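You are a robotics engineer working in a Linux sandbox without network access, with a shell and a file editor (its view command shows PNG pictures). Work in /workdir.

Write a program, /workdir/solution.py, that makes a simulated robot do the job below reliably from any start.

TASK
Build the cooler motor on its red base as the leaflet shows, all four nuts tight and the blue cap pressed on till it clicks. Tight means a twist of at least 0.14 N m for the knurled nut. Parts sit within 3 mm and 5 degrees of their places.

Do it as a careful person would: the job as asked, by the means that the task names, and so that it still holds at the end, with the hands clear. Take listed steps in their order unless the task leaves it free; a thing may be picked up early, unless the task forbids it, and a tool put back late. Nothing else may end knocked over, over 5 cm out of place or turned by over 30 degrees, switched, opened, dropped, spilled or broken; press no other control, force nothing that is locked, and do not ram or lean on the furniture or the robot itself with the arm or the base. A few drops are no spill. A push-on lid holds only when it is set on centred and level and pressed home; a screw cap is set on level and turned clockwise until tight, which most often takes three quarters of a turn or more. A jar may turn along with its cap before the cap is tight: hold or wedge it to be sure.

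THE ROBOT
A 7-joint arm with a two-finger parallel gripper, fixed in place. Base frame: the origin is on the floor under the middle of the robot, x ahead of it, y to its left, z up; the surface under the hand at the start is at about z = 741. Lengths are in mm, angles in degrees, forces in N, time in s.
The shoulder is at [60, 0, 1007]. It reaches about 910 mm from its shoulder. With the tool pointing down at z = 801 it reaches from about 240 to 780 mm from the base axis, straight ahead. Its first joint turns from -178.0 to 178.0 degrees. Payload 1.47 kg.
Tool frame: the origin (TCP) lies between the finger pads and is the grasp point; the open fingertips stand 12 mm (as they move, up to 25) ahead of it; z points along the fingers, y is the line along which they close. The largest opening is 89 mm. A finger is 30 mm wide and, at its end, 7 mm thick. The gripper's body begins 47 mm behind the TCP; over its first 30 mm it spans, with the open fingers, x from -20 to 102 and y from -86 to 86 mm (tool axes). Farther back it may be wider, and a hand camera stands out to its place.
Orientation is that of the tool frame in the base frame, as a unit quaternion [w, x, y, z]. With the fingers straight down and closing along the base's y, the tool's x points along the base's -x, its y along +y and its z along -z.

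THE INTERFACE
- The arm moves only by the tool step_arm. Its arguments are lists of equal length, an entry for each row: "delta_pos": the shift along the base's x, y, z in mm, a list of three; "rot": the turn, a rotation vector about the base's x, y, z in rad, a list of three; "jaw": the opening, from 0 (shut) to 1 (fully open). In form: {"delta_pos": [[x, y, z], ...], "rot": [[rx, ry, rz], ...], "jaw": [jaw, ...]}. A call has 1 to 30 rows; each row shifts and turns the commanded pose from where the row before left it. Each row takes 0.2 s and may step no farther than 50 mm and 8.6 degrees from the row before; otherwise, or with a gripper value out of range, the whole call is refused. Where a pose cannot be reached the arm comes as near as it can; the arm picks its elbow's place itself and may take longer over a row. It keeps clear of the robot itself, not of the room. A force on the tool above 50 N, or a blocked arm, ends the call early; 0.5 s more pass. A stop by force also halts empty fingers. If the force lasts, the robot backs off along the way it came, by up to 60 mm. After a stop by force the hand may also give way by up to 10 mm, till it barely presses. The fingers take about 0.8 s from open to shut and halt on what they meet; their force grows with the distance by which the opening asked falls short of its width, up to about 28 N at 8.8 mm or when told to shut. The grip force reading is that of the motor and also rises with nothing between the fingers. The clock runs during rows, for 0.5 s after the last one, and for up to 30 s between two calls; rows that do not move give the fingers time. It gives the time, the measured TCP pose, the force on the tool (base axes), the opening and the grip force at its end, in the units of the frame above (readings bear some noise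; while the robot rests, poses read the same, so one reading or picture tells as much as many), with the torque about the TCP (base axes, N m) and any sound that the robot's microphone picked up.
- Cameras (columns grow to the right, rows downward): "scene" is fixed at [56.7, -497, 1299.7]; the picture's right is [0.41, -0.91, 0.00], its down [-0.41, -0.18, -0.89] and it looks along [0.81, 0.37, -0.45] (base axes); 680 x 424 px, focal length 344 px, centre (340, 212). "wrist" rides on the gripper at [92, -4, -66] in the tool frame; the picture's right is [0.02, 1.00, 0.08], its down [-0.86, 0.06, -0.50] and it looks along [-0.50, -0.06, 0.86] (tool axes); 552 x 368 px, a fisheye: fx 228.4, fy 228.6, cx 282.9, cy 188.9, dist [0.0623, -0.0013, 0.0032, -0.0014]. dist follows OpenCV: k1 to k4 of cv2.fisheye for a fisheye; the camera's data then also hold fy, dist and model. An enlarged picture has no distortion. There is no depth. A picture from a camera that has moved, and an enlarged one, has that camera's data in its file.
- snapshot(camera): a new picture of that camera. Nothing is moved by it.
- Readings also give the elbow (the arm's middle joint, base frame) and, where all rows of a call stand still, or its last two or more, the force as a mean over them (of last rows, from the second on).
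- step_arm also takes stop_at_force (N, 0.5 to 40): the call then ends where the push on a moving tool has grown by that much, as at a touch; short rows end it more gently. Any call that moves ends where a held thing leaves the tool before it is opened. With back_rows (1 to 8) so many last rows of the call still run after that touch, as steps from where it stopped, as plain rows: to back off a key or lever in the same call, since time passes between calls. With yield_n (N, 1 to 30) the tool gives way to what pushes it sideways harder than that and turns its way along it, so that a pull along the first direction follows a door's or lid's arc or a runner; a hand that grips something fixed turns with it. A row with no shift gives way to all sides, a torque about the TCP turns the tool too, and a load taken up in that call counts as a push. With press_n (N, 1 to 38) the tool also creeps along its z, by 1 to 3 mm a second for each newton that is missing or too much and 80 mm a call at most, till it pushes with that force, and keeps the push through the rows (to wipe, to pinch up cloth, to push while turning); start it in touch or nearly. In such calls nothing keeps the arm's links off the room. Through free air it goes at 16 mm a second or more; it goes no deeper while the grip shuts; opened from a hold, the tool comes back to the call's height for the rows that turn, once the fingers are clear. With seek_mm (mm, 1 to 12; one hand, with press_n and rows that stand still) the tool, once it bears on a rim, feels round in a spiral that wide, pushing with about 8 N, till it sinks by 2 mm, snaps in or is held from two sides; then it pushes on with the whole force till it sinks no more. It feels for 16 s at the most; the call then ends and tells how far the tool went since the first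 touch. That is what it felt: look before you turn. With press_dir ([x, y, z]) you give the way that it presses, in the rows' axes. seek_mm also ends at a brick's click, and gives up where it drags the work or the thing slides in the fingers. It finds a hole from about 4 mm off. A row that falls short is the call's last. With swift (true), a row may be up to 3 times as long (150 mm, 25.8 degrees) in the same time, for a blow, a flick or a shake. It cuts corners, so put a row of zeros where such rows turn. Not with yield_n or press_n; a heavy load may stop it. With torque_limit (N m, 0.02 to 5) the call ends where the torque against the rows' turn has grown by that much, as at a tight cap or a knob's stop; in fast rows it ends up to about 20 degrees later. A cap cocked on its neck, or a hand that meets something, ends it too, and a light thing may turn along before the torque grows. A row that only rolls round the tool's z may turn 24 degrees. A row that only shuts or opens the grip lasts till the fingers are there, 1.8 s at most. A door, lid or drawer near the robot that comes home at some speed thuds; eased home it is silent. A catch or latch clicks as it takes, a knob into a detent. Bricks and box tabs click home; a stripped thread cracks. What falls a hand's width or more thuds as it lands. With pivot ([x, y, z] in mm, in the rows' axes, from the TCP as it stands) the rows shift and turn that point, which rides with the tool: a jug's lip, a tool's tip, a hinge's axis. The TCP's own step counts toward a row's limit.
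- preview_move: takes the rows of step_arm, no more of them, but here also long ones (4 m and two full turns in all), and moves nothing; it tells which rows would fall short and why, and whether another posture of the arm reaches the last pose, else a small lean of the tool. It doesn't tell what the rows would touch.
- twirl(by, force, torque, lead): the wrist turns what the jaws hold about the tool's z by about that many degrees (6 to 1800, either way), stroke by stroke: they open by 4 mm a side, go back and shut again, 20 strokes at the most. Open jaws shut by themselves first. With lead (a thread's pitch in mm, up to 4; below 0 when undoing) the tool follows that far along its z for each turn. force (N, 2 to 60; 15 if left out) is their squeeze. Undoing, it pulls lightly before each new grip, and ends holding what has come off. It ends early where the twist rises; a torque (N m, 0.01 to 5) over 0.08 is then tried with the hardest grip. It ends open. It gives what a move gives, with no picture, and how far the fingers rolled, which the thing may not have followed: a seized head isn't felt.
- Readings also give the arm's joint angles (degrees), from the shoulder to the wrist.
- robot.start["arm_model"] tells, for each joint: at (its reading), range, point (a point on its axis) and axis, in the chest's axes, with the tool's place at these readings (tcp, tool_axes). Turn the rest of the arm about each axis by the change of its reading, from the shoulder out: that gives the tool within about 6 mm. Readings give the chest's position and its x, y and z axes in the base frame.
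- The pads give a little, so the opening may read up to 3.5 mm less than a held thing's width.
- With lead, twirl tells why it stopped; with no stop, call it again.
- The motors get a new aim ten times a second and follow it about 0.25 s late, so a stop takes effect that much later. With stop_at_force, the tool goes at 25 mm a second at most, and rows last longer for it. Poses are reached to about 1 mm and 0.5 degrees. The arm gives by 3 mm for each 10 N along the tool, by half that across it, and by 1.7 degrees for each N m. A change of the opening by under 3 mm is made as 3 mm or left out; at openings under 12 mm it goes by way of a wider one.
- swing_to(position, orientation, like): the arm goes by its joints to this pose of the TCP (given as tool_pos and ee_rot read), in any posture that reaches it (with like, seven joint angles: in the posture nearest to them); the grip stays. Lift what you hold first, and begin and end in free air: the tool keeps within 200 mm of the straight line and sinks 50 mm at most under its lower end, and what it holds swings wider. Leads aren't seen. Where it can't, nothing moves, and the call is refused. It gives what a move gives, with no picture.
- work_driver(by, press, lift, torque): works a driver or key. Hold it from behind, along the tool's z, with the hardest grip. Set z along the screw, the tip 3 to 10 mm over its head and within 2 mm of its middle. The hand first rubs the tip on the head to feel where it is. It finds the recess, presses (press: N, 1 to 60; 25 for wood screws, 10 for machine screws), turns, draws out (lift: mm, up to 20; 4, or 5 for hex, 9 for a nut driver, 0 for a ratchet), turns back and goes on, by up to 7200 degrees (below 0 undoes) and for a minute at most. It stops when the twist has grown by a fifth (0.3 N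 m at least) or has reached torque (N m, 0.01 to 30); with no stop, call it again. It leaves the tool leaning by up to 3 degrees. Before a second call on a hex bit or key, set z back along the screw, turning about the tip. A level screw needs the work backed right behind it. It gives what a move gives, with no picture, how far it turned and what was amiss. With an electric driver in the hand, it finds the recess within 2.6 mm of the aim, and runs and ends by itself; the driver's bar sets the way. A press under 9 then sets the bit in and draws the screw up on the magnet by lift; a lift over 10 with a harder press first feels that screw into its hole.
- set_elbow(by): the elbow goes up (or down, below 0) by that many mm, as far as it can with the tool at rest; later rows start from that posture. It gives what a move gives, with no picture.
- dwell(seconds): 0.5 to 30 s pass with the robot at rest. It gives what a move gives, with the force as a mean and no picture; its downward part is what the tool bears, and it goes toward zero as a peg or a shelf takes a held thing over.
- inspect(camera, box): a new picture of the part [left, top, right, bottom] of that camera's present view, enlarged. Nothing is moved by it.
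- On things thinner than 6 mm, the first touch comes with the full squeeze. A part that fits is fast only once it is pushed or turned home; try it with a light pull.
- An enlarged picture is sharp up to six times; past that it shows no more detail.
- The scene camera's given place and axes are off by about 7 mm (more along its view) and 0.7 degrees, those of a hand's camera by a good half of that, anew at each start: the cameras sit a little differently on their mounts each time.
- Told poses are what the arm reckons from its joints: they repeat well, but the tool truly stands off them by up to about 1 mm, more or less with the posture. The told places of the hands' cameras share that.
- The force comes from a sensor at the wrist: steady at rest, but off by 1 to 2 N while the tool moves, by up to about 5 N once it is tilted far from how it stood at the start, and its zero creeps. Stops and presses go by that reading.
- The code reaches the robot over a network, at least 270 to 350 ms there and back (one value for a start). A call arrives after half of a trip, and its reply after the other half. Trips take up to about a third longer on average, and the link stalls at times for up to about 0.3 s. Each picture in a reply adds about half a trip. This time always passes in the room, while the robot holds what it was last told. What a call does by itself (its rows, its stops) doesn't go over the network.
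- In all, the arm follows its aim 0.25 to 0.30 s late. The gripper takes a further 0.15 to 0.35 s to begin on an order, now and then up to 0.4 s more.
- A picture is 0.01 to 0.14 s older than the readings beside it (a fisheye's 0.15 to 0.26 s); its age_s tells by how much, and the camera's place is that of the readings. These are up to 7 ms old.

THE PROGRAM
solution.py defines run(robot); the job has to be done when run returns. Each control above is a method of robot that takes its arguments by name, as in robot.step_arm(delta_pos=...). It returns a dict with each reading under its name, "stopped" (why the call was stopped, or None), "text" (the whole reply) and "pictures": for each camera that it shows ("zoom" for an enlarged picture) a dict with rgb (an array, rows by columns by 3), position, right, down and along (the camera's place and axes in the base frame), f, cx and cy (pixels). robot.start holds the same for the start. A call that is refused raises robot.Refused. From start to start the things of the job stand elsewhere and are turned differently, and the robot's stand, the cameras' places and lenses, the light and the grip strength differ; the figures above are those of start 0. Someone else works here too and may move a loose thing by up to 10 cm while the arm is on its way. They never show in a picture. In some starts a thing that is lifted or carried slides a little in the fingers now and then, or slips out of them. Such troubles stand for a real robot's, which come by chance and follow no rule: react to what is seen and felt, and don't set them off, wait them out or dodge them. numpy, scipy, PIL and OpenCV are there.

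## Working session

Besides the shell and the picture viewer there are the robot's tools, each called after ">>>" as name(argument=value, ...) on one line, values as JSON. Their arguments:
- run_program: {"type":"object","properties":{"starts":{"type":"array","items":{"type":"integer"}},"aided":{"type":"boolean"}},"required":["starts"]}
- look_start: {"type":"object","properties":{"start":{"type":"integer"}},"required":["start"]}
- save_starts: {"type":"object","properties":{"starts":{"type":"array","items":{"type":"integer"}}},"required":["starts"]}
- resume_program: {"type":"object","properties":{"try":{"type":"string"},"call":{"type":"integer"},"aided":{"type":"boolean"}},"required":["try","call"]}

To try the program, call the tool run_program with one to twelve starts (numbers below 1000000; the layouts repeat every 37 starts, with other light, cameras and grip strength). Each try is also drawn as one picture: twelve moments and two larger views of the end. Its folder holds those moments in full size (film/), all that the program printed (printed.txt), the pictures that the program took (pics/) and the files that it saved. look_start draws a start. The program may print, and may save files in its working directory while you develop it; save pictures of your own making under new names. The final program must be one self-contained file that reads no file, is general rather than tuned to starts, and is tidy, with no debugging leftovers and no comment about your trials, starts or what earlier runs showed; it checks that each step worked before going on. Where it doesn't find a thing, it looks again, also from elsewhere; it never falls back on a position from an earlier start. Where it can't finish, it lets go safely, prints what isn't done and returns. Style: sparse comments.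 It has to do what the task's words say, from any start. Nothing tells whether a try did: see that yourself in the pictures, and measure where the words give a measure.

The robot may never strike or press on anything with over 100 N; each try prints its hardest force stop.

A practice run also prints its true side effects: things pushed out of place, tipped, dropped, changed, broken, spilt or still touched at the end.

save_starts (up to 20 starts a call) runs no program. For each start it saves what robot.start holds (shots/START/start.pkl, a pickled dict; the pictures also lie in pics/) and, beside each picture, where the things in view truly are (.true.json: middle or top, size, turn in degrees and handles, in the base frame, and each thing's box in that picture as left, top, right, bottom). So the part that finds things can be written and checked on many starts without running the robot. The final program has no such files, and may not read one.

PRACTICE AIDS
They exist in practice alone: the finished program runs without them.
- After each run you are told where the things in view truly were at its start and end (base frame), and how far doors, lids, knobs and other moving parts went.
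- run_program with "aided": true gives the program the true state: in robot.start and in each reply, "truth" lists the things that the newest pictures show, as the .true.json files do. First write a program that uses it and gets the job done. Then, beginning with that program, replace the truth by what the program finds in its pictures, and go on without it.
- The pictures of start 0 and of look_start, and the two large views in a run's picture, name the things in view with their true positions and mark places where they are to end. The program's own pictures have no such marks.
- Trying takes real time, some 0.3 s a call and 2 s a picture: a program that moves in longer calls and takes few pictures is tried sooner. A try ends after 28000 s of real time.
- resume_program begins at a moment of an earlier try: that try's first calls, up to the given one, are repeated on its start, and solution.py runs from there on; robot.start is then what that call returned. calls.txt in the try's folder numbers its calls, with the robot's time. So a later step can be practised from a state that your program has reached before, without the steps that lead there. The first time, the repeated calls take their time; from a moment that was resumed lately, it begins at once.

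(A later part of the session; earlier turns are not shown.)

```bash
cd /workdir && cat src/f_room.py && sed -n 1,420p src/g_job.py
```

```text
# ---------------------------------------------------------------- room for the hand

def box_points(low, high, step):
    axes = [np.linspace(a, b, int(np.ceil((b - a) / step)) + 1) for a, b in zip(low, high)]
    points = np.stack(np.meshgrid(*axes), -1).reshape(-1, 3)
    return points[((points == low) | (points == high)).any(1)]


@lru_cache(maxsize=64)
def hand_points(width):
    body = [((-21, -52, -85), (28, 52, -47)), ((-38, -50, -155), (38, 50, -85)), ((-58, -18, -123), (-33, 18, -84))]
    return np.vstack([box_points(low, high, 8) for low, high in hand_boxes(width)]
                     + [box_points(np.array(low, float), np.array(high, float), 13) for low, high in body])


def hand_balls(tool, width, mount):
    """The hand, its camera and the forearm as rows of centre and radius."""
    hand = tool(hand_points(round(width)))
    housing = mount([0, 0, -13])
    balls = [(*tool(housing), 20), (*tool([0, 0, -175]), 48)]
    balls += [(*tool(housing + t * (np.array([35, 0, -125]) - housing)), 11) for t in (0.35, 0.6, 0.85)]
    flange = tool([0, 0, -247])
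    inward = SHOULDER - flange
    wrist = flange + 76 * unit(inward - (inward @ tool.R[:, 2]) * tool.R[:, 2])
    balls += [(*flange, 55), (*wrist, 62), (*tool([0, 0, -210]), 46)]
    balls += [(*(wrist + k * unit(SHOULDER - wrist)), 58) for k in (60, 120, 180)]
    return np.vstack([np.c_[hand, np.zeros(len(hand))], balls])


def lowest_corner(tool, width):
    return tool([[x, 0, finger_tip(width)] for x in (-15, 15)])[:, 2].min()


def side_gaps(balls, columns):
    """From each ball's centre to each column that stands on the table (rows of x, y, radius and top)."""
    return np.hypot(balls[:, :1] - columns[:, 0], balls[:, 1:2] - columns[:, 1]) - columns[:, 2]


def clearance(balls, columns):
    """The smallest gap between them, up to 15 mm."""
    low, high = (balls[:, :3] - balls[:, 3:]).min(0) - 15, (balls[:, :3] + balls[:, 3:]).max(0) + 15
    outside = np.maximum(low[:2] - columns[:, :2], columns[:, :2] - high[:2]).max(1)
    columns = columns[(columns[:, 3] > low[2]) & (outside < columns[:, 2])]
    if not len(columns):
        return 15.0
    side, over = side_gaps(balls, columns), balls[:, 2:3] - columns[:, 3]
    gap = np.where((side > 0) & (over > 0), np.hypot(side, over), np.maximum(side, over))
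    return float(min(15.0, (gap - balls[:, 3:]).min()))


def drum_columns(kind, pose):
    """The thick part of a lying rotor."""
    if kind != "rotor" or not pose.lying:
        return []
    centre, across = pose([0, 0, 28.5]), unit(np.cross(UP, pose.R[:, 2]))
    return [(*(centre + y * across)[:2], 13 * pose.s, centre[2] + 22.5 * pose.s) for y in (-11, 0, 11)]


def columns_of(kind, pose):
    part = PARTS[kind]
    if 20 < pose.tilt < 160:
        r = (7 if kind == "rotor" else part.radius) * pose.s
        axis = pose(np.linspace(0 * UP, part.height * UP, int(part.height / 8) + 2))
        return [(x, y, r, z + r) for x, y, z in axis] + drum_columns(kind, pose)
    local = {
        "board": [(x, y, 12, 10) for x in np.linspace(-36, 36, 5) for y in np.linspace(-76, 76, 10)]
                 + [(x, y, 3, 20) for x in (-23.5, 23.5) for y in (-63, -21, 21, 63)],
        "rotor": [(0, 0, 22.5, 41), (0, 0, 7, 128)],
        "fan": [(0, 0, 50, 10.5), (0, 0, 15, 21)],
        "stator": [(0, 0, 41, 41)] + [(x * 0.75, y * 0.75, 20, 29) for x, y in CORNERS],
        "bracket": [(0, 0, 21, 14)] + [(x * k, y * k, 9, 6) for x, y in CORNERS for k in (0.65, 1)],
    }.get(kind, [(0, 0, part.radius, part.height)])
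    return [(*pose([x, y, z])[:2], r * pose.s, pose([x, y, z])[2]) for x, y, r, z in local]


def motor_columns(base, done):
    """What stands on the base's plate after these steps."""
    local = [(0, 0, 20, SEAT_TOP)] + [(x, y, 3.5, STUD_TOP) for x, y in CORNERS]
    local += [(x, y, r, top) for x, y in CORNERS for name, r, top in
              (("lower spacer", 7, 40), ("stator", 12, 57), ("upper spacer", 7, 84), ("bracket", 10, 101)) if name in done]
    local += [(0, 0, r, top) for name, r, top in
              (("stator", 44, 69), ("rotor", 10, 149), ("bracket", 36, 99), ("fan", 51, 137)) if name in done]
    return [(*base([x, y, z])[:2], r * base.s, base([x, y, z])[2]) for x, y, r, z in local]


def leaflet_columns(ends):
    """The card leans back by about 30 degrees from its foot."""
    if ends is None:
        return []
    back = np.cross(unit(ends[1] - ends[0]), UP)
    stairs = 0.6 * np.arange(1, 18) ** 2
    return [(*(foot + (near + 13) * back)[:2], 16, foot[2] + 1.8 * far)
            for foot in np.linspace(*ends, 22) for near, far in zip(stairs, stairs[1:])]



# ---------------------------------------------------------------- the bench: what stands where

class Thing:
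    """A loose thing; for the one in the hand, pose is in the tool frame and seen is how the camera saw it there."""

    def __init__(self, kind, pose):
        self.kind, self.pose = kind, pose
        self.width = self.shape = self.seen = None


# Places of the hand over the table, and the patches that it looks at from each.
SURVEY = [((470, 0), [(520, 0)]), ((470, -280), [(520, -220), (520, -420)]), ((680, -260), [(790, -220), (790, -420)]),
          ((690, 0), [(790, 0), (650, 0)]), ((680, 260), [(790, 220), (790, 420)]), ((470, 280), [(520, 220), (520, 420)])]
MARGINS = [((520, 440), [(760, 620), (520, 630)]), ((380, 300), [(350, 450), (370, 220)]), ((380, 0), [(370, 0)]),
           ((380, -300), [(370, -220), (350, -450)]), ((520, -440), [(520, -630), (760, -620)])]

# Tool poses round the base for calibrating the camera: outward, sideways, up, spin, lean.
CALIBRATION = [(-60, 60, 240, 0, 0), (-30, 0, 210, 80, 0), (-90, 0, 240, 160, 0), (-20, 0, 290, 60, 20),
               (-20, -70, 210, 0, 22), (-30, 20, 200, -80, 0), (-20, -40, 210, -160, 0), (-75, 0, 185, 0, 0)]
SEEN = 0.3
AHEAD = 4.0  # The hand's body fits between the studs with the motor's axis this far on the camera's side of the TCP.


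class Bench:
    def __init__(self, robot):
        self.arm = Arm(robot)
        self.table, self.scale, self.surveys = 741.0, 1.0, 0
        self.base = self.leaflet = self.load = None
        self.things, self.done, self.refuted, self.misses = [], [], [], []

    def height(self, level):
        return self.table + level * self.scale

    def level(self, p):
        return (p[2] - self.table) / self.scale

    def axis(self, k, level=0.0):
        """A point on stud k, or on the motor's axis if k is None."""
        return self.base([*((0, 0) if k is None else CORNERS[k]), level])

    def loose(self, kind):
        return [thing for thing in self.things if thing.kind == kind]

    def missing(self, kind):
        used = sum(STEPS[name].kind == kind for name in self.done) + (self.load is not None and self.load.kind == kind)
        return PARTS[kind].count - len(self.loose(kind)) - used

    def columns(self, *ignored):
        plate = [(0, 0, 60)] + [(x, y, 28) for x, y in CORNERS] + [(1.4 * x, 1.4 * y, 15) for x, y in CORNERS]
        rows = [(*self.base([x, y, 0])[:2], r * self.scale, self.height(PLATE_TOP)) for x, y, r in plate]
        rows += leaflet_columns(self.leaflet) + motor_columns(self.base, self.done)
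        for thing in self.things:
            if thing not in ignored:
                rows += columns_of(thing.kind, thing.pose)
        return np.array(rows)

    def overhead(self, pose, height=200):
        """The pose, raised until the hand and its load pass over everything."""
        hang = 0 if self.load is None else max(0.0, -(pose.R @ self.load.pose.p)[2] - 25)
        return within_reach(Pose(at_height(pose.p, max(pose.p[2], self.table + height + hang)), pose.R))

    def wandered(self):
        joints = self.arm.reply["joint angles"]
        return abs(joints[2]) > 15 or abs(joints[4]) > 100 or self.arm.samples < 2

    def straighten(self):
        """Returns the arm to its plain posture if it has wandered from it."""
        if self.wandered():
            with contextlib.suppress(Trouble):
                self.arm.unwind(self.arm.aim.p, self.arm.aim.R)

    def rise(self):
        """Goes well above everything and into the plain posture."""
        with contextlib.suppress(Short):
            self.arm.follow(self.overhead(self.arm.aim, 270))
        self.straighten()

    def travel(self, goal):
        arm = self.arm
        start, end = self.overhead(arm.aim), self.overhead(goal)
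        way = [start]
        if norm(end.p - start.p) > 150:
            for pose in (start, end):
                excess = norm((pose.p - SHOULDER)[:2]) - 690
                if excess > 25:
                    way.append(pose.shifted(-excess * along(azimuth(pose.p))))
        try:
            arm.follow(*way, end)
        except Short:
            self.rise()
            arm.unwind(self.overhead(end, 270).p, end.R)
            arm.follow(end)
        self.straighten()
        if end.p[2] > goal.p[2] + 1:
            aside = norm((end.p - goal.p)[:2]) > 1 and end.p[2] > goal.p[2] + 50
            arm.follow(*([goal.shifted(50 * UP)] if aside else []), goal)

    def lowest(self, pose, columns):
        """The lowest height of the TCP there at which the hand and its load pass over everything."""
        part = PARTS[self.load.kind]
        load = (pose @ self.load.pose)(np.vstack([ring(part.radius, z * part.height, ANY, n=12)[:, :3] for z in (0, 0.35, 1)]))
        balls = np.vstack([hand_balls(pose, self.arm.width, self.arm.mount), np.c_[load, np.zeros(len(load))]])
        floor = np.where(side_gaps(balls, columns) < balls[:, 3:] + 16, columns[:, 3] + 12, 0).max(1, initial=self.table + 25)
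        return pose.p[2] + (floor + balls[:, 3] - balls[:, 2]).max()

    def carry(self, *goals):
        """Takes the load to the last goal by way of the others, low enough for a slip to do little harm."""
        arm, columns = self.arm, self.columns()
        poses = [arm.aim]
        for goal in goals:
            poses += path(poses[-1], Pose(at_height(goal.p, arm.aim.p[2]), goal.R), 25)
        need = ndimage.maximum_filter1d(np.array([self.lowest(pose, columns) for pose in poses]), 3)
        need[[0, -1]] = np.maximum(need[[0, -1]], (arm.aim.p[2], goal.p[2]))
        rows = np.arange(len(poses))
        heights = (ndimage.grey_closing(need, 7) - 22 * np.abs(rows[:, None] - rows)).max(1)
        way = [within_reach(Pose(at_height(pose.p, z), pose.R)) for pose, z in zip(poses, heights)]
        log("carry", (heights[::2] - self.table).round().astype(int))
        try:
            arm.follow(goal, through=path(arm.aim, way[0], 20) + way[1:])
        except Short:
            self.rise()
            self.travel(goal)

    def viewpoint(self, point, R):
        """The tool's pose at which the camera looks down on the point."""
        return self.overhead(Pose(point - at_height(R @ self.arm.mount.p, 0) * 0.85, R))

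    def survey(self, places=SURVEY):
        """Pictures of the table, taken from somewhat different places each time."""
        arm, views, R = self.arm, [], tool_axes(0, 25)
        shift = along(140 * self.surveys) * (20, 45, 0) * (self.surveys > 0)
        self.surveys += 1
        with contextlib.suppress(Short):
            arm.follow(self.overhead(arm.aim, 280))
        if self.load is None:
            arm.grip(FULL_OPEN)
        for i, (place, targets) in enumerate(places):
            (arm.go if i else arm.unwind)(at_height(place, self.table + 320) + shift, R)
            views += [arm.look(at_height(target, self.table) + shift / 2, 165) for target in targets]
        keep("survey", views)
        return views

    def outlines(self, close):
        """The shapes by which the motor may be known as it now stands, from afar or from close by."""
        shapes, level = {}, STEPS["fan"].home
        if "sleeve" in self.done and self.missing("fan") + self.done.count("fan") > 0:
            shapes["fan"] = Shape([ring(49.9, level + 2.5, BRIGHT, n=64)] + close * [ring(14.3, level + 20.7, BRIGHT, n=24)])
        if not close and not self.done:
            shapes["plate"] = SHAPES["plate"]
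        elif "fan" not in self.done:
            shapes["plate"] = Shape([PLATE_EDGES] + close * [STUD_TIPS], solids=("stator" in self.done) * [(0, 0, 46, 39, 57)])
        return shapes

    def find_base(self, views, sizes):
        poses, found = [upright((0, 0, self.table), yaw, s) for yaw in range(0, 90, 6) for s in sizes], []
        for kind, shape in self.outlines(False).items():
            for view in views:
                for _, pose in scan(view, shape, poses, 2.5, 2):
                    pose = fit([view], shape, pose, [3, 3, 0, 0, 0, 5, np.ptp(sizes)], reach=5)
                    if pose.share > 0.6 and pose.score > SEEN and colour_fits(view, kind, pose):
                        found.append(pose)
        if not found:
            raise Trouble("the red base is not in view")
        return max(found, key=lambda pose: pose.score)

    def see_base(self, guess, reach, turns=(0,)):
        view, fits = self.arm.look(guess([0, 0, 70]), 80), []
        for shape in self.outlines(True).values():
            _, found = search(view, shape, [guess.spun(a) for a in turns], reach)
            fits.append(fit([view], shape, found, [3, 3, 0, 0, 0, 3, 0], reach=1.5))
            note("base" if reach > 2 else "recheck", view, shape, fits[-1], guess)
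        return max(fits, key=lambda pose: pose.score)

    def hover(self, R):
        """Puts the camera over the motor and takes the base's pose afresh."""
        guess = self.base
        for again in (False, True):
            if again:
                found = self.find_base(self.survey(), [self.scale])
                guess = upright(found.p, guess.yaw + wrap(found.yaw - guess.yaw, 90), self.scale)
            self.travel(self.viewpoint(guess.p, R))
            for reach, turns in ((3, [0]), (10, sorted(range(-44, 45, 2), key=abs))):
                found = self.see_base(guess, reach, turns)
                if found.score > (0.35 if again else 0.45):
                    self.base = found
                    return
        raise Trouble("the base is not where it was")

    def on_base(self, p):
        return np.abs(self.base.inverse()(p)[:2]).max() < 60

    def floor_at(self, p):
        """The height at which a loose part would rest there."""
        if self.on_base(p):
            return self.height(SEAT_TOP if norm((p - self.base.p)[:2]) < 20 else PLATE_TOP)
        for board in self.loose("board"):
            if np.all(np.abs(board.pose.inverse()(p)[:2]) < (46, 86)):
                return self.height(BOARD_TOP)
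        return self.table

    def failures(self, kind, pose):
        """The yaws at which taking such a part from there has failed."""
        middle = pose([0, 0, PARTS[kind].height / 2])
        return [yaw for other, place, yaw in self.refuted if other == kind and norm(place - middle) < 6]

    def credit(self, kind, pose, view):
        """How likely it is that a match in this view is a loose part, given the things that are known."""
        middle = pose(shape_of(kind, pose).middle)
        others = [other for other in self.things if other.kind != "board" and {kind, other.kind} != {"rotor", "stand"}]
        core = {"board": 0, "stand": 12, "fan": 17, "bracket": 21, "stator": 41}
        for other in others:
            gap = norm((middle - other.pose([0, 0, min(30, PARTS[other.kind].height / 2)]))[:2])
            if gap < 0.8 * sum(core.get(k, PARTS[k].radius) for k in (kind, other.kind)):
                return 0.0
        rise = (view.camera.p - middle) / (view.camera.p - middle)[2]
        sight = np.array([(*(middle + z * rise), 0) for z in np.arange(self.table - middle[2], 150, 5)])
        fixed = np.array(leaflet_columns(self.leaflet) + motor_columns(self.base, self.done))
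        if clearance(sight[sight[:, 2] > middle[2]], fixed) < 0 or norm((middle - self.base.p)[:2]) < 3.5:
            return 0.0
        known = np.array([*fixed] + [column for other in others for column in columns_of(other.kind, other.pose)])
        doubts = len(self.failures(kind, pose)) + (clearance(sight, known) < 0)
        return 0.75 ** doubts

    def find(self, kind, views, poses, floor):
        part, shape = PARTS[kind], shape_of(kind, poses[0])
        step = float(np.clip(part.radius / 25, 1.1 if poses[0].lying else 0.8, 2.5))
        found = [(score, pose, view) for view in views for score, pose in scan(view, shape, poses, step, part.count + 8)
                 if kind == "board" or abs(self.floor_at(pose(shape.middle)) - floor) < 2]
        reach, turns = (9, range(-6, 7, 2)) if kind == "rotor" and poses[0].lying else (3, [0])
        fitted = []
        for _, pose, view in sorted(found, key=lambda f: -f[0]):
            if len(fitted) < 4 * part.count + 8 and self.credit(kind, pose, view):
                _, pose = search(view, shape, [pose.spun(a, shape.middle) for a in turns], reach)
                pose = fit([view], shape, pose, [3, 3, 0, 0, 0, 5, 0], reach=min(3, 0.4 + part.radius / 25))
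                fitted.append((pose.score * min(1, pose.share / 0.8) * colour_fits(view, kind, pose), pose, view))
        fitted = [(score * self.credit(kind, pose, view), pose, view) for score, pose, view in fitted]
        debug(kind, floor, fitted)
        enough = 0.47 if poses[0].lying else {"rotor": 0.36, "nut": 0.52, "spacer": 0.52, "bearing": 0.52}.get(kind, 0.45)
        for score, pose, view in sorted(fitted, key=lambda f: -f[0]):
            if score > enough and self.missing(kind) > 0 and self.credit(kind, pose, view):
                self.things.append(Thing(kind, pose))
            elif score > 0:
                self.misses.append(Thing(kind, pose))

    def find_parts(self, views, racks=()):
        """Adds the parts that are not accounted for, the standing ones first; racks that don't show stay as they were."""
        floors = [self.height(level) for level in (0, BOARD_TOP, PLATE_TOP)]
        special = {"board": floors[:1], "stand": floors[:1], "rotor": [self.table + 1.1],
                   "spacer": [floors[1], floors[0], floors[2]], "bearing": floors + [self.height(SEAT_TOP)] * (not self.done)}
        for kind, part in PARTS.items():
            for floor in special.get(kind, floors):
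                if self.missing(kind) > 0:
                    self.find(kind, views, [upright((0, 0, floor), yaw, self.scale)
                                            for yaw in range(0, part.period or 1, 5)], floor)
            self.things += [rack for rack in racks if rack.kind == kind and self.missing(kind)]
        for kind, lying in LYING.items():
            for floor in floors:
                if self.missing(kind) > 0:
                    turns = {"rotor": range(0, 360, 4), "cap": range(0, 360, 15)}.get(kind, range(0, 180, 10))
                    self.find(kind, views, [Pose((0, 0, floor + lying.height * self.scale),
                                                 turn(UP, a) @ turn((0, 1, 0), lying.tilt), self.scale) for a in turns], floor)
        log("things", [(t.kind, *t.pose.p[:2].round().astype(int).tolist(), round(t.pose.score, 2)) + (round(t.pose.tilt),) * (t.pose.tilt > 5) for t in self.things], {k: self.missing(k) for k in PARTS if self.missing(k)})

    def find_askew(self, kind, point, radius, depths, enough):
        """Adds a part that rests on something near the point, unless it is on its guide."""
        outward, views = azimuth(point), []
        for side in (0, 90):
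            self.travel(self.viewpoint(point + side * along(outward + 110) + 190 * UP, tool_axes(outward)))
            views.append(self.arm.look(point, radius))
        pose = fit_askew(views, kind, point, depths, self.scale)
        note("askew " + kind, views[0], SHAPES[kind], pose, Pose(point))
        note("askew " + kind, views[1], SHAPES[kind], pose, Pose(point))
        twist = abs(wrap(pose.yaw - self.base.yaw, 90)) if PARTS[kind].period == 90 else 0
        on_guide = norm((pose(SHAPES[kind].middle) - self.base.p)[:2]) < 4 and twist < 5 and pose.tilt < 10
        if pose.score > enough and not on_guide and not pose.lying and colour_fits(views[0], kind, pose):
            self.things.append(Thing(kind, pose))

    def look_again(self, wanted):
        """Surveys the table; for a part that doesn't show, tries the nearest miss, the motor and the table's margins."""
        views, racks = self.survey(), self.loose("board") + self.loose("stand")
        self.things, self.misses = [], []
        self.find_parts(views, racks)
        if self.loose(wanted):
            return
        misses = [thing.pose for thing in self.misses if thing.kind == wanted]
        if misses:
            point = max(misses, key=lambda pose: pose.score * pose.share)(SHAPES[wanted].middle)
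            self.find_askew(wanted, point, PARTS[wanted].radius + PARTS[wanted].height / 2 + 15, range(-18, 7, 6), 0.45)
        if not self.loose(wanted) and wanted in ("stator", "rotor", "bracket"):
            self.find_askew(wanted, self.axis(None, 105), 95, range(-25, 36, 15), SEEN)
        if not self.loose(wanted):
            self.find_parts(self.survey(MARGINS))
        self.refuted = []

    def square_axes(self):
        """The upright tool, turned so that it fits between the studs."""
        outward = azimuth(self.base.p)
        return tool_axes(outward + wrap(self.base.yaw - outward, 90))

    def touch_seat(self):
        """The table's height, from a light touch on the rim of the bearing seat; None if that is not what was touched."""
        arm, width = self.arm, 28 * self.scale
        arm.jaw = width / FULL_OPEN
        self.hover(self.square_axes())
        rim = self.axis(None, SEAT_TOP) - self.square_axes() @ (AHEAD, 0, finger_tip(width))
        self.travel(Pose(rim + 7 * UP, self.square_axes()))
        touched = arm.feel(rim - 7 * UP, 4, 1.5)
        error = arm.push(4, rim[2] - 8) - rim[2] if touched else None
        arm.follow(self.overhead(arm.aim))
        log("touch error", error)
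        return self.table + error if touched and abs(error) < 3 else None

    def prepare(self):
        """Finds the base, calibrates the camera on it and finds the parts."""
        arm = self.arm
        arm.mount, arm.slant = arm.told_mount, (0, 0)
        tiles = self.survey()
        base = self.find_base(tiles, (0.96, 1, 1.04))
        outward, views, mounts = azimuth(base.p), [], []
        for out, side, up, spin, lean in CALIBRATION:
            p = base.p + out * along(outward) + side * along(outward + 90) + up * UP
            R = tool_axes(outward, lean) @ turn(UP, -spin)
            while stretch(p, R) > 625:
                p -= 5 * along(outward)
            arm.unwind(p, R)
            arm.weigh()
            views.append(arm.look(base([0, 0, 50]), 95))
            mounts.append(arm.tool.inverse() @ views[-1].tool @ arm.told_mount)
        told = Pose(np.mean([m.p for m in mounts], axis=0), Rotation.from_matrix([m.R for m in mounts]).mean().as_matrix())
        for view in views + tiles:
            view.tool = view.tool @ arm.told_mount @ told.inverse()
        arm.told_mount = told
        keep("calibration", views)
        arm.mount, arm.slant, self.base = calibrate(views, told, base)
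        self.table, self.scale = self.base.p[2], self.base.s
        arm.mount, arm.slant, self.base = calibrate(views, told, self.base, self.touch_seat())
        self.table, self.scale = self.base.p[2], self.base.s
        tiles = [view.corrected(arm.mount, arm.slant) for view in tiles]
        self.leaflet = find_leaflet(tiles, self.table)
        log("leaflet", None if self.leaflet is None else self.leaflet[:, :2].round().tolist())
        self.find_parts(tiles)


# ---------------------------------------------------------------- taking and setting down loose parts

# offset: where along the tool's x the part is held; purpose: to "fit" it, to "move" it or to "right" it;
# rise: how much higher than usual the fingers stay.
Grasp = namedtuple("Grasp", "yaw lean offset width purpose rise", defaults=[0])

# Leans of the tool, each with how far it may then be spun from the outward direction.
LEANS = [(lean, 55) for lean in (12, 20, 28, 35, 41, 47, 53)] + [(lean, 150) for lean in (15, -15, 28, -28)]


def opening(width):
    return min(FULL_OPEN, width + 8.5)


class Handling(Bench):
    def holding(self):
        return self.load is not None and -3.5 < self.arm.width - self.load.width < 2.5

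    def grasp_pose(self, thing, grasp):
        kind, part, R = thing.kind, PARTS[thing.kind], tool_axes(grasp.yaw, grasp.lean)
        if thing.pose.lying:
            floor = thing.pose.p[2] - LYING[kind].height * self.scale
            spot = thing.pose([0, 0, LYING[kind].corner if grasp.purpose == "right" else part.height / 2])
            spot = at_height(spot, floor + (4 if kind == "rotor" else 1.3))
        else:
            spot = thing.pose([0, 0, 1.5 if grasp.lean and kind in ("bearing", "nut", "cap", "sleeve") else part.grip])
        slope = np.sin(np.radians(grasp.lean))
        spot += (15 * abs(slope) + grasp.offset * slope + grasp.rise) * UP
        return Pose(spot - R @ [grasp.offset, 0, finger_tip(grasp.width)], R)

    def righting(self, thing):
        """The grasps by which a lying part can be stood up: its top has to point at the robot, from not too near."""
        part, reach = PARTS[thing.kind], at_height(thing.pose.p - SHOULDER, 0)
        if thing.kind not in ("rotor", "cap") and thing.pose.R[:, 2] @ reach > 0:
            thing.pose = thing.pose.spun(180, (0, 0, part.height / 2))
        grasp = Grasp(heading(-thing.pose.R[:, 2]), 55, -15, part.width * self.scale, "right")
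        tool = self.grasp_pose(thing, grasp)
        return [grasp] * bool(abs(wrap(grasp.yaw - azimuth(tool.p))) < 50 and norm((tool.p - SHOULDER)[:2]) > 560)

    def grasp_choices(self, thing):
        """Groups of grasps, the most wanted group first."""
        kind, part, outward = thing.kind, PARTS[thing.kind], azimuth(thing.pose.p)
        width = part.width * self.scale

        def group(yaws, lean, offsets, width=width, purpose="move", spin=150, rise=0):
            return [Grasp(yaw, lean, offset, width, purpose, rise)
                    for yaw in yaws if abs(wrap(yaw - outward)) <= spin for offset in offsets]

        tilt, sides = thing.pose.tilt, heading(thing.pose.R[:, 2]) + np.array([0, 180])
        if thing.pose.lying:
            yield self.righting(thing)
            ends, length = [] if kind == "rotor" else sides + 90, part.height * self.scale
            yield group(sides, 0, [0])
            yield group(sides, 0, [-9, 9]) + group(ends, 0, [0, -11, 11], length)
            yield group(sides, 0, [-length / 2 - 8, length / 2 + 8] * (kind != "rotor"))
            faces, depth = [(sides, width), (ends, length)], min(9, 0.9 * part.radius)
        else:
            any_yaw, purpose = outward + np.arange(-150, 151, 10), "fit" if tilt < 4 else "move"
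            square = thing.pose.yaw + np.arange(0, 360, 90 if kind == "stator" else 45)
            if purpose == "move" and kind in ("bracket", "fan"):
                rise = -15 * np.sin(np.radians(tilt))
                yield group(sides[:1], -tilt, [0], rise=rise) + group(sides[1:], tilt, [0], rise=rise)
            yield group(square if part.period else any_yaw, 0, [AHEAD * (kind in ("bearing", "stator"))], purpose=purpose)
            yield group([] if part.period else any_yaw, 0, [-11, 11])
            faces, depth = [(square if kind == "stator" else any_yaw, width)], 5
        # Leaning fingers take the part at their lower corner, or else as far from it as leaves them deep enough.
        for higher in (0, depth):
            for lean, spin in LEANS:
                offset = np.sign(lean) * np.clip(higher / np.sin(np.radians(abs(lean))) - 15, -12.5, 11)
                yield [grasp for yaws, across in faces for grasp in group(yaws, lean, [offset], across, spin=spin)]

    def room_for(self, tool, width, columns):
        """The gap round the open hand at this pose; far below zero if the arm can't lift anything from there."""
        if max(stretch(tool.p, tool.R), stretch(tool.p + 75 * UP, tool.R)) > 638:
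            return -100.0
```

```bash
cd /workdir && sed -n 421,899p src/g_job.py
```

```text
        return clearance(hand_balls(tool, opening(width), self.arm.mount), columns)

    def plan_grasp(self, thing):
        """Ways to take the thing, as (merit, thing, grasp)."""
        columns = np.array([*self.columns(thing), *drum_columns(thing.kind, thing.pose)])
        top = thing.pose([0, 0, PARTS[thing.kind].height])
        for margin, rise in [(2.5, 0)] + [(-1, rise) for rise in range(0, 19, 3)]:
            for group in self.grasp_choices(thing):
                plans = []
                for grasp in group:
                    grasp = grasp._replace(purpose="move", rise=grasp.rise + rise) if rise else grasp
                    tool = self.grasp_pose(thing, grasp)
                    gap = self.room_for(tool, grasp.width, columns[columns[:, 3] > lowest_corner(tool, grasp.width) - 0.5])
                    if gap > margin:
                        sight = np.linspace(top, tool(self.arm.mount.p), 16)[2:]
                        view = clearance(np.c_[sight, np.full(len(sight), 6)], columns)
                        cost = abs(wrap(grasp.yaw - azimuth(tool.p))) / 40 + abs(grasp.lean)
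                        cost += 100 * abs(tool.R[:, 1] @ thing.pose.R[:, 2] * thing.pose.R[2, 2])
                        cost += (grasp.purpose == "move") * (15 + 0.7 * thing.pose.tilt + 50 * rise) - 250 * self.on_base(top)
                        cost += sum(12 - abs(wrap(grasp.yaw - yaw, 180)) / 9 for yaw in self.failures(thing.kind, thing.pose))
                        plans.append((min(gap, 12) + 0.5 * min(view, 2) - cost - thing.pose.tilt, thing, grasp))
                if plans:
                    return plans
        return []

    def spot(self, thing, reach):
        """Takes a close look at a loose part and corrects its pose; gives the tool's pose at that moment."""
        part, pose, shape = PARTS[thing.kind], thing.pose, shape_of(thing.kind, thing.pose)
        view = self.arm.look(pose([0, 0, part.height * 0.55]), max(part.radius, part.height * 0.5) + 4 + reach)
        turns = np.arange(-6, 7, 3) if (part.period or pose.lying) and reach > 3 else [0]
        _, found = search(view, shape, [pose.spun(a, shape.middle) for a in turns], reach)
        found = fit([view], shape, found, [3, 3, 0, 0, 0, 5, 0], reach=0.5 + part.radius / 40)
        note("spot " + thing.kind, view, shape, found, pose)
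        if found.score < SEEN:
            raise Lost(f"the {thing.kind} is not where it was")
        thing.pose = found
        return view.tool

    def in_hand(self, held, reach=1.0, tilts=(0,)):
        """The held part's pose in the tool frame, as the camera sees it."""
        part, tool = PARTS[self.load.kind], self.arm.tool
        view = self.arm.look((tool @ held)([0, 0, part.height * 0.55]), max(part.radius, part.height * 0.55) + 8 + reach)
        shape, grip = self.load.shape, held.inverse()([0, 0, 20]) * UP
        sigma, fits = [reach, 1, reach, 0.2, reach, 1 if part.period else 0, 0], []
        for depth in np.arange(0, reach, 1.5):
            guesses = [view.tool @ held.spun(a, grip, (0, 1, 0)).shifted(depth * UP) for a in tilts]
            fits.append(fit([view], shape, search(view, shape, guesses, reach)[1], sigma, view.tool.R))
            fits[-1].score -= 0.02 * max(0.0, norm(fits[-1](grip) - view.tool(held(grip))) - 6)
        found = max(fits, key=lambda pose: pose.score)
        note("hand " + self.load.kind, view, shape, found, view.tool @ held)
        seen = view.tool.inverse() @ found
        seen.score = found.score
        return seen

    def check_load(self):
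        """Follows a part that has slid in the fingers; tells whether it has."""
        load = self.load
        if not self.holding():
            raise Lost(f"the {load.kind} slipped out of the fingers")
        seen = self.in_hand(load.seen)
        marks = load.shape.edges[:, :3]
        if seen.score < 0.75 * load.seen.score or np.abs(seen(marks) - load.seen(marks)).max() > 1.2:
            seen = max(seen, self.in_hand(load.seen, 9, range(-56, 57, 4)), key=lambda pose: pose.score)
            log("SLID", seen.p - load.seen.p, np.degrees(rotvec(seen.R @ load.seen.R.T)), seen.score, load.seen.score)
            if seen.score < 0.2 * load.seen.score:
                raise Trouble(f"the {load.kind} has shifted in the fingers")
            if seen.score > max(SEEN, 0.5 * load.seen.score):
                load.pose, load.seen = seen @ load.seen.inverse() @ load.pose, seen
                return True
        return False

    def pick(self, thing, grasp):
        """Takes the thing; tells whether it is held as planned, which it isn't if it rested on another thing."""
        arm, kind, part, before = self.arm, thing.kind, PARTS[thing.kind], thing.pose
        log("pick", kind, thing.pose.p, round(thing.pose.tilt), *grasp)
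        self.refuted.append((kind, before([0, 0, part.height / 2]), grasp.yaw))
        arm.jaw = opening(grasp.width) / FULL_OPEN
        self.travel(self.viewpoint(before([0, 0, part.height / 2]), tool_axes(grasp.yaw, grasp.lean)))
        self.spot(thing, 8)
        turned = np.degrees(rotvec(thing.pose.R @ before.R.T)[2])
        tool = self.grasp_pose(thing, grasp._replace(yaw=grasp.yaw + turned))
        self.travel(tool.shifted(max(part.height - part.grip + 8, 27) * UP))
        early = arm.tool.p[2] - tool.p[2] if arm.feel(tool.p, 5, 4) else 0
        if early > 22:
            raise Lost(f"something is in the way of the {kind}")
        held, shape, exact = arm.tool.inverse() @ thing.pose, shape_of(kind, thing.pose), False
        if early > 3:
            arm.lift(2.5)
        else:
            with contextlib.suppress(Lost):
                held, exact = self.spot(thing, 3).inverse() @ thing.pose, True
        if thing.pose.lying or kind == "stator":
            across = held.R[:, np.abs(held.R[1]).argmax()]
            held = held.turned(aligning(across, unit(across * (0, 1, 0))), shape.middle)
        held.p[1] -= held(shape.middle)[1]
        self.load = Thing(kind, held)
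        self.load.width, self.load.shape = grasp.width, shape
        self.things.remove(thing)
        arm.grip(0)
        log("grip", "INEXACT" * (not exact), early, arm.width, arm.reply["grasp_force"], arm.force, held.p)
        if not self.holding():
            self.let_go()
            raise Lost(f"the fingers did not close on the {kind}")
        self.load.seen = self.in_hand(held)
        self.refuted.pop()
        return exact

    def fetch(self, kind):
        """Ends with the upright hand on an upright part of this kind; awkward or lying parts are moved first."""
        for _ in range(5):
            plans = [plan for thing in self.loose(kind) for plan in self.plan_grasp(thing)]
            if not plans:
                raise Lost(f"no {kind} is found within reach")
            _, thing, grasp = max(plans, key=lambda plan: plan[0])
            purpose = grasp.purpose if self.pick(thing, grasp) else "move"
            if purpose == "fit":
                return
            self.set_down(thing.pose.lying and purpose == "move")
        raise Trouble(f"the {kind} would not stand up")

    def free_places(self, kind, lying):
        """Open places on the table within easy reach, the best first."""
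        columns, radii = self.columns(), range(600, 701, 25) if lying else range(440, 661, 25)
        places = np.array([at_height(SHOULDER + r * along(a), self.table) for r in radii for a in range(-45, 46, 3)])
        places = places[places[:, 0] > 450]
        gaps = side_gaps(places, columns) - 0.5 * (columns[:, 3] - self.table)
        room = 100 if kind == "rotor" else PARTS[kind].radius + 35
        merit = np.minimum(gaps.min(1), room) - 0.06 * np.linalg.norm(places - self.arm.tool.p, axis=1)
        return [places[i] for i in np.argsort(-merit)[:30] if gaps[i].min() > room - 30]

    def plan_set_down(self, lying):
        """The tool's pose at which the load rests in its stand or on a free place, lying ready to be stood up."""
        load, kind, held = self.load, self.load.kind, self.load.pose
        stands = self.loose("stand") if kind == "rotor" and not lying else []
        tilt, height = LYING[kind][1:3] if lying else (0, 0)
        axis = self.arm.aim.R @ held.R[:, 2]
        R0 = aligning(axis, turn(UP, heading(axis)) @ turn((0, 1, 0), tilt) @ UP) @ self.arm.aim.R
        columns, best = self.columns(*stands), (-50.0, None)
        for place in [stand.pose.p + UP for stand in stands] or self.free_places(kind, lying):
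            for spin in range(-150, 151, 10):
                R = turn(UP, azimuth(place) + spin - heading(R0[:, 0])) @ R0
                tool = Pose(place + height * self.scale * UP - R @ held.p, R)
                tool = tool.shifted(at_height(place - (tool @ held)([0, 0, PARTS[kind].height / 2]), 0))
                gap = self.room_for(tool, load.width, columns)
                merit = min(gap, 10) - abs(wrap(tool.yaw - self.arm.aim.yaw)) / 200 - abs(spin) / 100
                if lying and gap > 0:
                    thing = Thing(kind, tool @ held)
                    rooms = [min(self.room_for(self.grasp_pose(thing, grasp), grasp.width, columns), 10)
                             - abs(wrap(grasp.yaw - azimuth(place))) / 15 for grasp in self.righting(thing)]
                    merit += max(rooms + [-10]) - 10
                if gap > 0 and merit > best[0]:
                    best = merit, tool
            if best[0] > 5:
                break
        if best[1] is None:
            raise Trouble(f"there is no place to set the {kind} down")
        return best[1]

    def set_down(self, lying):
        arm, load = self.arm, self.load
        into_stand = load.kind == "rotor" and not lying
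        over = (32 if into_stand else 20) * UP
        tool = self.plan_set_down(lying)
        self.carry(tool.shifted(over))
        with contextlib.suppress(Trouble):
            for _ in range(3 if load.kind == "rotor" or not load.shape.soft else 0):
                if not self.check_load():
                    break
                tool = self.plan_set_down(lying)
                self.carry(tool.shifted(over))
        for nudge in [(0, 0, 0)] + into_stand * [r * along(tool.yaw + a) for r in (3.5, 7) for a in (0, 180, 90, 270)]:
            if arm.width < 2.5:
                raise Lost(f"the {load.kind} slipped out of the fingers")
            if any(nudge):
                arm.follow(Pose(at_height(arm.aim.p, tool.p[2]) + over, tool.R), tool.shifted(over + nudge))
            arm.feel(tool.p + nudge - 24 * UP, 3, 2.5)
            log("set down", (tool @ load.pose).p, arm.tool.p - tool.p, arm.reply["joint angles"], arm.force)
            if arm.tool.p[2] < tool.p[2] + 8:
                break
        self.let_go()
        self.things.append(Thing(load.kind, tool @ load.pose))
        if into_stand:
            with contextlib.suppress(Short):
                arm.go(arm.aim.p - 50 * tool.R[:, 2], step=20)

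    def let_go(self):
        self.arm.grip(min(FULL_OPEN, max(self.arm.width, self.load.width) + 7))
        self.load = None


# ---------------------------------------------------------------- building the motor

PRESS = 42.0  # N
TIGHT = 0.14  # N m
PRESSED = ("bearing", "cap")
NUT_GRIP = 6.0
STROKE = 160.0
TRIES = 14
# Where to try for a guide, in mm outwards and sideways of where it is seen; a touch shoves the arm outwards.
NUDGES = [(-0.5, 0), (-0.8, 0), (-2, 0), (-0.7, 1.5), (-0.7, -1.5), (1.2, 0)]


class Job(Handling):
    def locate_tip(self, guide, k):
        """Where the top of a stud or of the shaft is."""
        guess = Pose(self.axis(k, STUD_TOP if guide == "stud" else SHAFT_TOP), s=self.scale)
        reach = 1.2 if guide == "stud" else 8
        view = self.arm.look(guess.p, 10 + reach)
        found = fit([view], SHAPES[guide], search(view, SHAPES[guide], [guess], reach)[1], [3, 3, 0, 0, 0, 0, 0.02], reach=0.5)
        note(guide, view, SHAPES[guide], found, guess)
        return found.p if found.score > SEEN else guess.p

    def working_axes(self, k):
        """The upright tool, turned so that its fingers stay clear of the studs and the shaft."""
        if k is None:
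            return self.square_axes()
        outward = azimuth(self.base.p)
        diagonal = heading(self.axis(k) - self.base.p)
        turns = (-25, 0, 25, 152, 208) if "rotor" in self.done else (0, 90, 180, 270)
        return tool_axes(outward + min((wrap(diagonal + a - outward) for a in turns), key=abs))

    def fitting_axes(self, k):
        """The tool's axes at which the load stands upright and square to the base."""
        held, period = self.load.pose, PARTS[self.load.kind].period
        R = tool_axes(azimuth(self.base.p)) if period else self.working_axes(k)
        R = aligning(R @ held.R[:, 2], UP) @ R
        return turn(UP, wrap(self.base.yaw - heading(R @ held.R[:, 0]), period)) @ R if period else R

    def load_level(self):
        if not self.holding():
            raise Lost(f"the {self.load.kind} left the fingers")
        return self.level((self.arm.tool @ self.load.pose).p)

    def lower(self, step, entry, centre, R):
        """Lowers the held part at entry and leads it on towards centre, helping it over edges with a light push."""
        arm = self.arm

        def place(level):
            share = np.clip((step.mouth - 6 - level) / 20, 0, 1)
            return at_height(entry + share * (centre - entry), self.height(level)) - R @ self.load.pose.p

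        above = Pose(place(step.mouth + 4), R)
        arm.follow(Pose(at_height(above.p, max(above.p[2], arm.aim.p[2])), R), above)
        bends = [level for level in (step.mouth - 6, step.mouth - 26) if level > step.release + 3]
        for level in bends + [step.release - 1.2]:
            while self.load_level() > level + 2.5:
                arm.feel(place(level), 6)
                reached = self.load_level()
                log("down", level, reached, (arm.tool.p - place(level))[:2], arm.force - arm.zero)
                if reached > level + 2.5:
                    arm.push(11, place(max(reached - 8, step.release))[2])
                    log("PUSHED", self.load_level())
                    if self.load_level() > max(reached - 7, level + 2.5):
                        return self.load_level()
        return self.load_level()

    def find_guide(self, step, k, R):
        """Looks at the motor; gives points on the guide's line at its mouth and at its foot."""
        self.hover(R)
        entry = self.axis(k) if step.guide == "seat" else self.locate_tip(step.guide, k)
        return entry, entry if step.guide == "stud" or "upper bearing" in self.done else self.axis(k)

    def approach(self, point, R):
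        """Carries the load to just over a point on the motor, round the motor rather than across it."""
        centre, goal = self.base.p, Pose(point - R @ self.load.pose.p, R)
        side = heading(self.arm.aim.p - centre)
        swing = wrap(heading(point - centre) - side) if norm((point - centre)[:2]) > PITCH else 0
        swing -= np.clip(swing, -40, 40)
        corners = np.linspace(side, side + swing, int(abs(swing) / 75 + 1.85))[1:]
        self.carry(*[within_reach(Pose(at_height(centre + 115 * along(a), goal.p[2]), R)) for a in corners],
                   Pose(at_height(goal.p, max(goal.p[2], self.lowest(goal, self.columns()))), R))

    def insert(self, step, k, guide):
        """Puts the held part on its guide; gives the guide's line and the level that the part has reached."""
        arm = self.arm
        self.approach(at_height(guide[0], self.height(step.mouth + 12)), self.fitting_axes(k))
        base = self.see_base(self.base, 2)
        sure = base.score > SEEN and norm(base.p - self.base.p) < 2 and not self.wandered()
        for tries, nudge in enumerate(NUDGES):
            if tries == 1 or not (tries or sure):
                guide = self.find_guide(step, k, self.fitting_axes(k))
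            entry, centre = guide
            nudge = turn(UP, azimuth(entry)) @ (*(NUDGES[0] if self.check_load() else nudge), 0)
            if self.load.pose.tilt < 175:
                raise Trouble(f"the {step.kind} sits askew in the fingers")
            level = self.lower(step, entry + nudge, centre + nudge / 2, self.fitting_axes(k))
            if level < step.caught:
                return guide, level
            arm.lift((step.mouth + 5 - level) * self.scale, 8)
        raise Trouble(f"the {step.kind} does not find its guide")

    def press_home(self, step, k, guide, level):
        """Pushes the part down from that level with the fingertips; gives how far it then stands above its place."""
        arm, part, (entry, centre) = self.arm, PARTS[step.kind], guide
        straddle = {"seat": 0, "stud": 8.5, "shaft": 15}[step.guide]
        width = {"stator": 62, "bracket": 32, "cap": 0}.get(step.kind, straddle) * self.scale
        top = at_height(centre, self.height(step.home + part.height) + finger_tip(width))
        top -= (step.guide == "seat") * AHEAD * self.working_axes(k)[:, 0]
        # A bearing finds its seat only if the fingertips drag the leaning shaft upright.
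        lean = at_height(entry - centre, 0) * (level - SEAT_TOP) / (SHAFT_TOP - SEAT_TOP) * (step.kind == "bearing")
        over = top + lean + (level - step.home + 5) * self.scale * UP
        if arm.aim.p[2] < over[2]:
            arm.go(at_height(arm.aim.p, over[2]))
        arm.grip(width)
        arm.follow(Pose(at_height(over, arm.aim.p[2]), self.working_axes(k)))
        floor = top[2] - 4 if step.kind in PRESSED else top[2] + 1
        if not arm.feel(top + lean - 4 * UP, 6) and arm.tool.p[2] < top[2] - 3:
            return -4.0
        return arm.push(PRESS, floor, top if step.kind == "bearing" else None) - top[2]

    def seat(self, step, k, guide, level):
        """Lets go of the part and makes sure that it is home, by sight or else by touch."""
        arm, gap = self.arm, None
        if self.load is not None:
            self.let_go()
        for press in (step.kind in PRESSED or level > step.release + 2.5, True, True, True):
            if press:
                if gap is not None and step.kind == "bearing":
                    guide = self.find_guide(step, k, self.working_axes(k))
                gap = self.press_home(step, k, guide, level)
                arm.lift(4)
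                arm.grip(arm.width + 8)
            arm.lift(50)
            seen = self.offset_in_place(step, k)
            log("seat", level, gap, seen, arm.sounds)
            if gap is None and seen is not None and seen < 2.2:
                return
            if gap is not None and gap < -1.3 and seen is None:
                raise Lost(f"the {step.kind} is not on its guide")
            if gap is not None and gap < 2.2 and (step.kind != "cap" or "snap" in arm.sounds or "click" in arm.sounds):
                return
            level = step.mouth if gap is None else step.home + gap
        raise Stuck(f"the {step.kind} does not go home")

    def tighten(self, step, k, guide, level):
        """Runs the nut down in long strokes, then tightens it slowly with the fingers away from the shaft."""
        arm, centre, width = self.arm, guide[1], PARTS["nut"].width * self.scale
        outward = azimuth(centre)
        held, self.load = self.load, None

        def hand(level):
            return at_height(centre, self.height(max(level, step.home) + NUT_GRIP) + finger_tip(width))

        def regrip(yaw):
            arm.jaw = (width + 5.5) / FULL_OPEN
            raised = Pose(hand(max(level, step.home + 4)), tool_axes(lean_and_yaw(arm.aim)[1]))
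            poses = [arm.aim, raised] + roll(raised, yaw, raised.p)
            goal = Pose(hand(level), poses[-1].R)
            arm.rows(poses + [goal])
            log("regrip", arm.tool.p - goal.p, arm.force, arm.twist, arm.reply["joint angles"])
            if norm(arm.tool.p - goal.p) > 0.9:
                arm.lost_aim()
                arm.follow(goal)

        if held is None:
            level = step.home + 2
            arm.grip(width + 5.5)
            arm.go(at_height(centre, arm.aim.p[2]))
            arm.feel(hand(level), 5)
        if held is None or norm(held.pose.p[:2]) > 1.5 or held.pose.tilt < 178:
            regrip(outward + STROKE)
        for _ in range(14):
            yaw, arm.jaw = lean_and_yaw(arm.aim)[1], 0.0
            lower = hand(level - (yaw - outward + STROKE) / 360) - hand(level)
            stopped = arm.rows([arm.aim] + roll(arm.aim, outward - STROKE, arm.aim.p + lower), torque_limit=0.11)
            level -= (yaw - lean_and_yaw(arm.tool)[1]) / 360
            log("stroke", level, bool(stopped), arm.tool.p - hand(level), arm.force, arm.twist, arm.width)
            if abs(arm.width - width) > 3.5:
                raise Lost("the nut is not on its stud")
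            if stopped or level < step.home - 1.5:
                regrip(outward + wrap(heading(centre - self.base.p) - outward, 180) + 50)
                if self.twist_home():
                    arm.grip(width + 5.5)
                    arm.lift(30)
                    seen = self.offset_in_place(step, k)
                    if seen is not None and 3 < seen < 6.5 and level > step.home + 2:
                        raise Stuck("the nut has seized on its stud")
                    return
            regrip(outward + STROKE)
        raise Stuck("the nut does not get tight")

    def twist_home(self):
        """Turns the nut on in small steps; tells whether the twist, read at rest, has reached that of a tight nut."""
        arm = self.arm
        zero, most = arm.twist, 0.0
        arm.grip(0)
        for _ in range(20):
            arm.rows(roll(arm.aim, lean_and_yaw(arm.aim)[1] - 4, arm.aim.p))
            most = max(most, arm.twist - zero)
            log("twist", lean_and_yaw(arm.tool)[1], arm.twist - zero, arm.force, arm.width, arm.reply["grasp_force"])
            if most > TIGHT + 0.045:
                break
        return most > TIGHT + 0.015

    def offset_in_place(self, step, k):
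        """How far above its place the camera sees the part on its guide; None if it isn't there."""
        part, shape = PARTS[step.kind], SHAPES[step.kind]
        guess = upright(self.axis(k, step.home), self.base.yaw, self.scale)
        view = self.arm.look(guess([0, 0, part.height * 0.6]), max(part.radius, part.height * 0.42) + 12)
        frame = turn(UP, heading(view.camera.p - guess.p))
        guesses = [guess.shifted(frame @ (0, y, z)) for y in (0, -0.5, 0.5, -1, 1) for z in np.arange(-2, 9, 0.5)]
        found = fit([view], shape, search(view, shape, guesses, 0.2)[1], [0.1, 1, 3, 0, 0, 1, 0], frame)
        note("fitted " + step.kind, view, shape, found, guess)
        return found.p[2] - guess.p[2] if found.score > SEEN else None

    def fit_part(self, name, k):
        """Fetches a part and fits it. After any trouble it looks again; a part lost over its guide may be on it."""
        step, maybe_on = STEPS[name], False
        finish = self.tighten if step.kind == "nut" else self.seat
        self.arm.sounds = ""
        for tries in range(TRIES):
            carried = False
            try:
                guide = self.find_guide(step, k, self.working_axes(k))
                seen_on = maybe_on and self.offset_in_place(step, k) is not None
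                if tries and not seen_on:
                    self.look_again(step.kind)
                if maybe_on and (seen_on or self.missing(step.kind) > 0):
                    maybe_on = False
                    finish(step, k, self.find_guide(step, k, self.working_axes(k)), step.mouth)
                else:
                    self.fetch(step.kind)
                    carried = True
                    finish(step, k, *self.insert(step, k, guide))
                self.done.append(name)
                return
            except Trouble as trouble:
                log("TROUBLE", trouble)
                over_guide = norm((self.arm.tool.p - self.axis(k))[:2]) < 30
                maybe_on |= carried and over_guide
                self.empty_hand(self.height(step.mouth) if over_guide else 0)
                if isinstance(trouble, Stuck) or tries == TRIES - 1:
                    raise

    def empty_hand(self, mouth):
        """Sets down a loose part that the hand still holds; one below the guide's mouth is let go where it is."""
        arm = self.arm
        if self.load is not None and arm.width > 2.5 and (arm.tool @ self.load.pose).p[2] > mouth:
            try:
                self.set_down(self.load.shape.soft)
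            except Trouble:
                if self.load is not None and arm.width > 2.5:
                    arm.feel(at_height(arm.aim.p, self.table + 25), 4)
        self.load = None
        if arm.jaw == 0:
            arm.grip(arm.width + 7)

    def steps(self):
        studs = sorted(range(4), key=lambda k: -norm(self.axis(k) - SHOULDER))
        return [(name, k) for name, step in STEPS.items() for k in (studs if step.guide == "stud" else [None])]

    def build(self):
        for tries_left in (2, 1, 0):
            try:
                self.prepare()
                break
            except Trouble:
                if not tries_left:
                    raise
        for name, k in self.steps():
            self.fit_part(name, k)

    def left_to_do(self):
        counts = {name: (4 if step.guide == "stud" else 1) - self.done.count(name) for name, step in STEPS.items()}
        return ", ".join(f"{count} x {name}" for name, count in counts.items() if count)

    def retire(self):
        self.travel(Pose((470, 0, self.table + 320), tool_axes(0, 25)))


def run(robot):
    job = Job(robot)
    try:
        job.build()
        print("The motor is built.")
    except Trouble as trouble:
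        print(f"Stopped: {trouble}. Not done: {job.left_to_do()}.")
    with contextlib.suppress(Trouble):
        job.retire()
```

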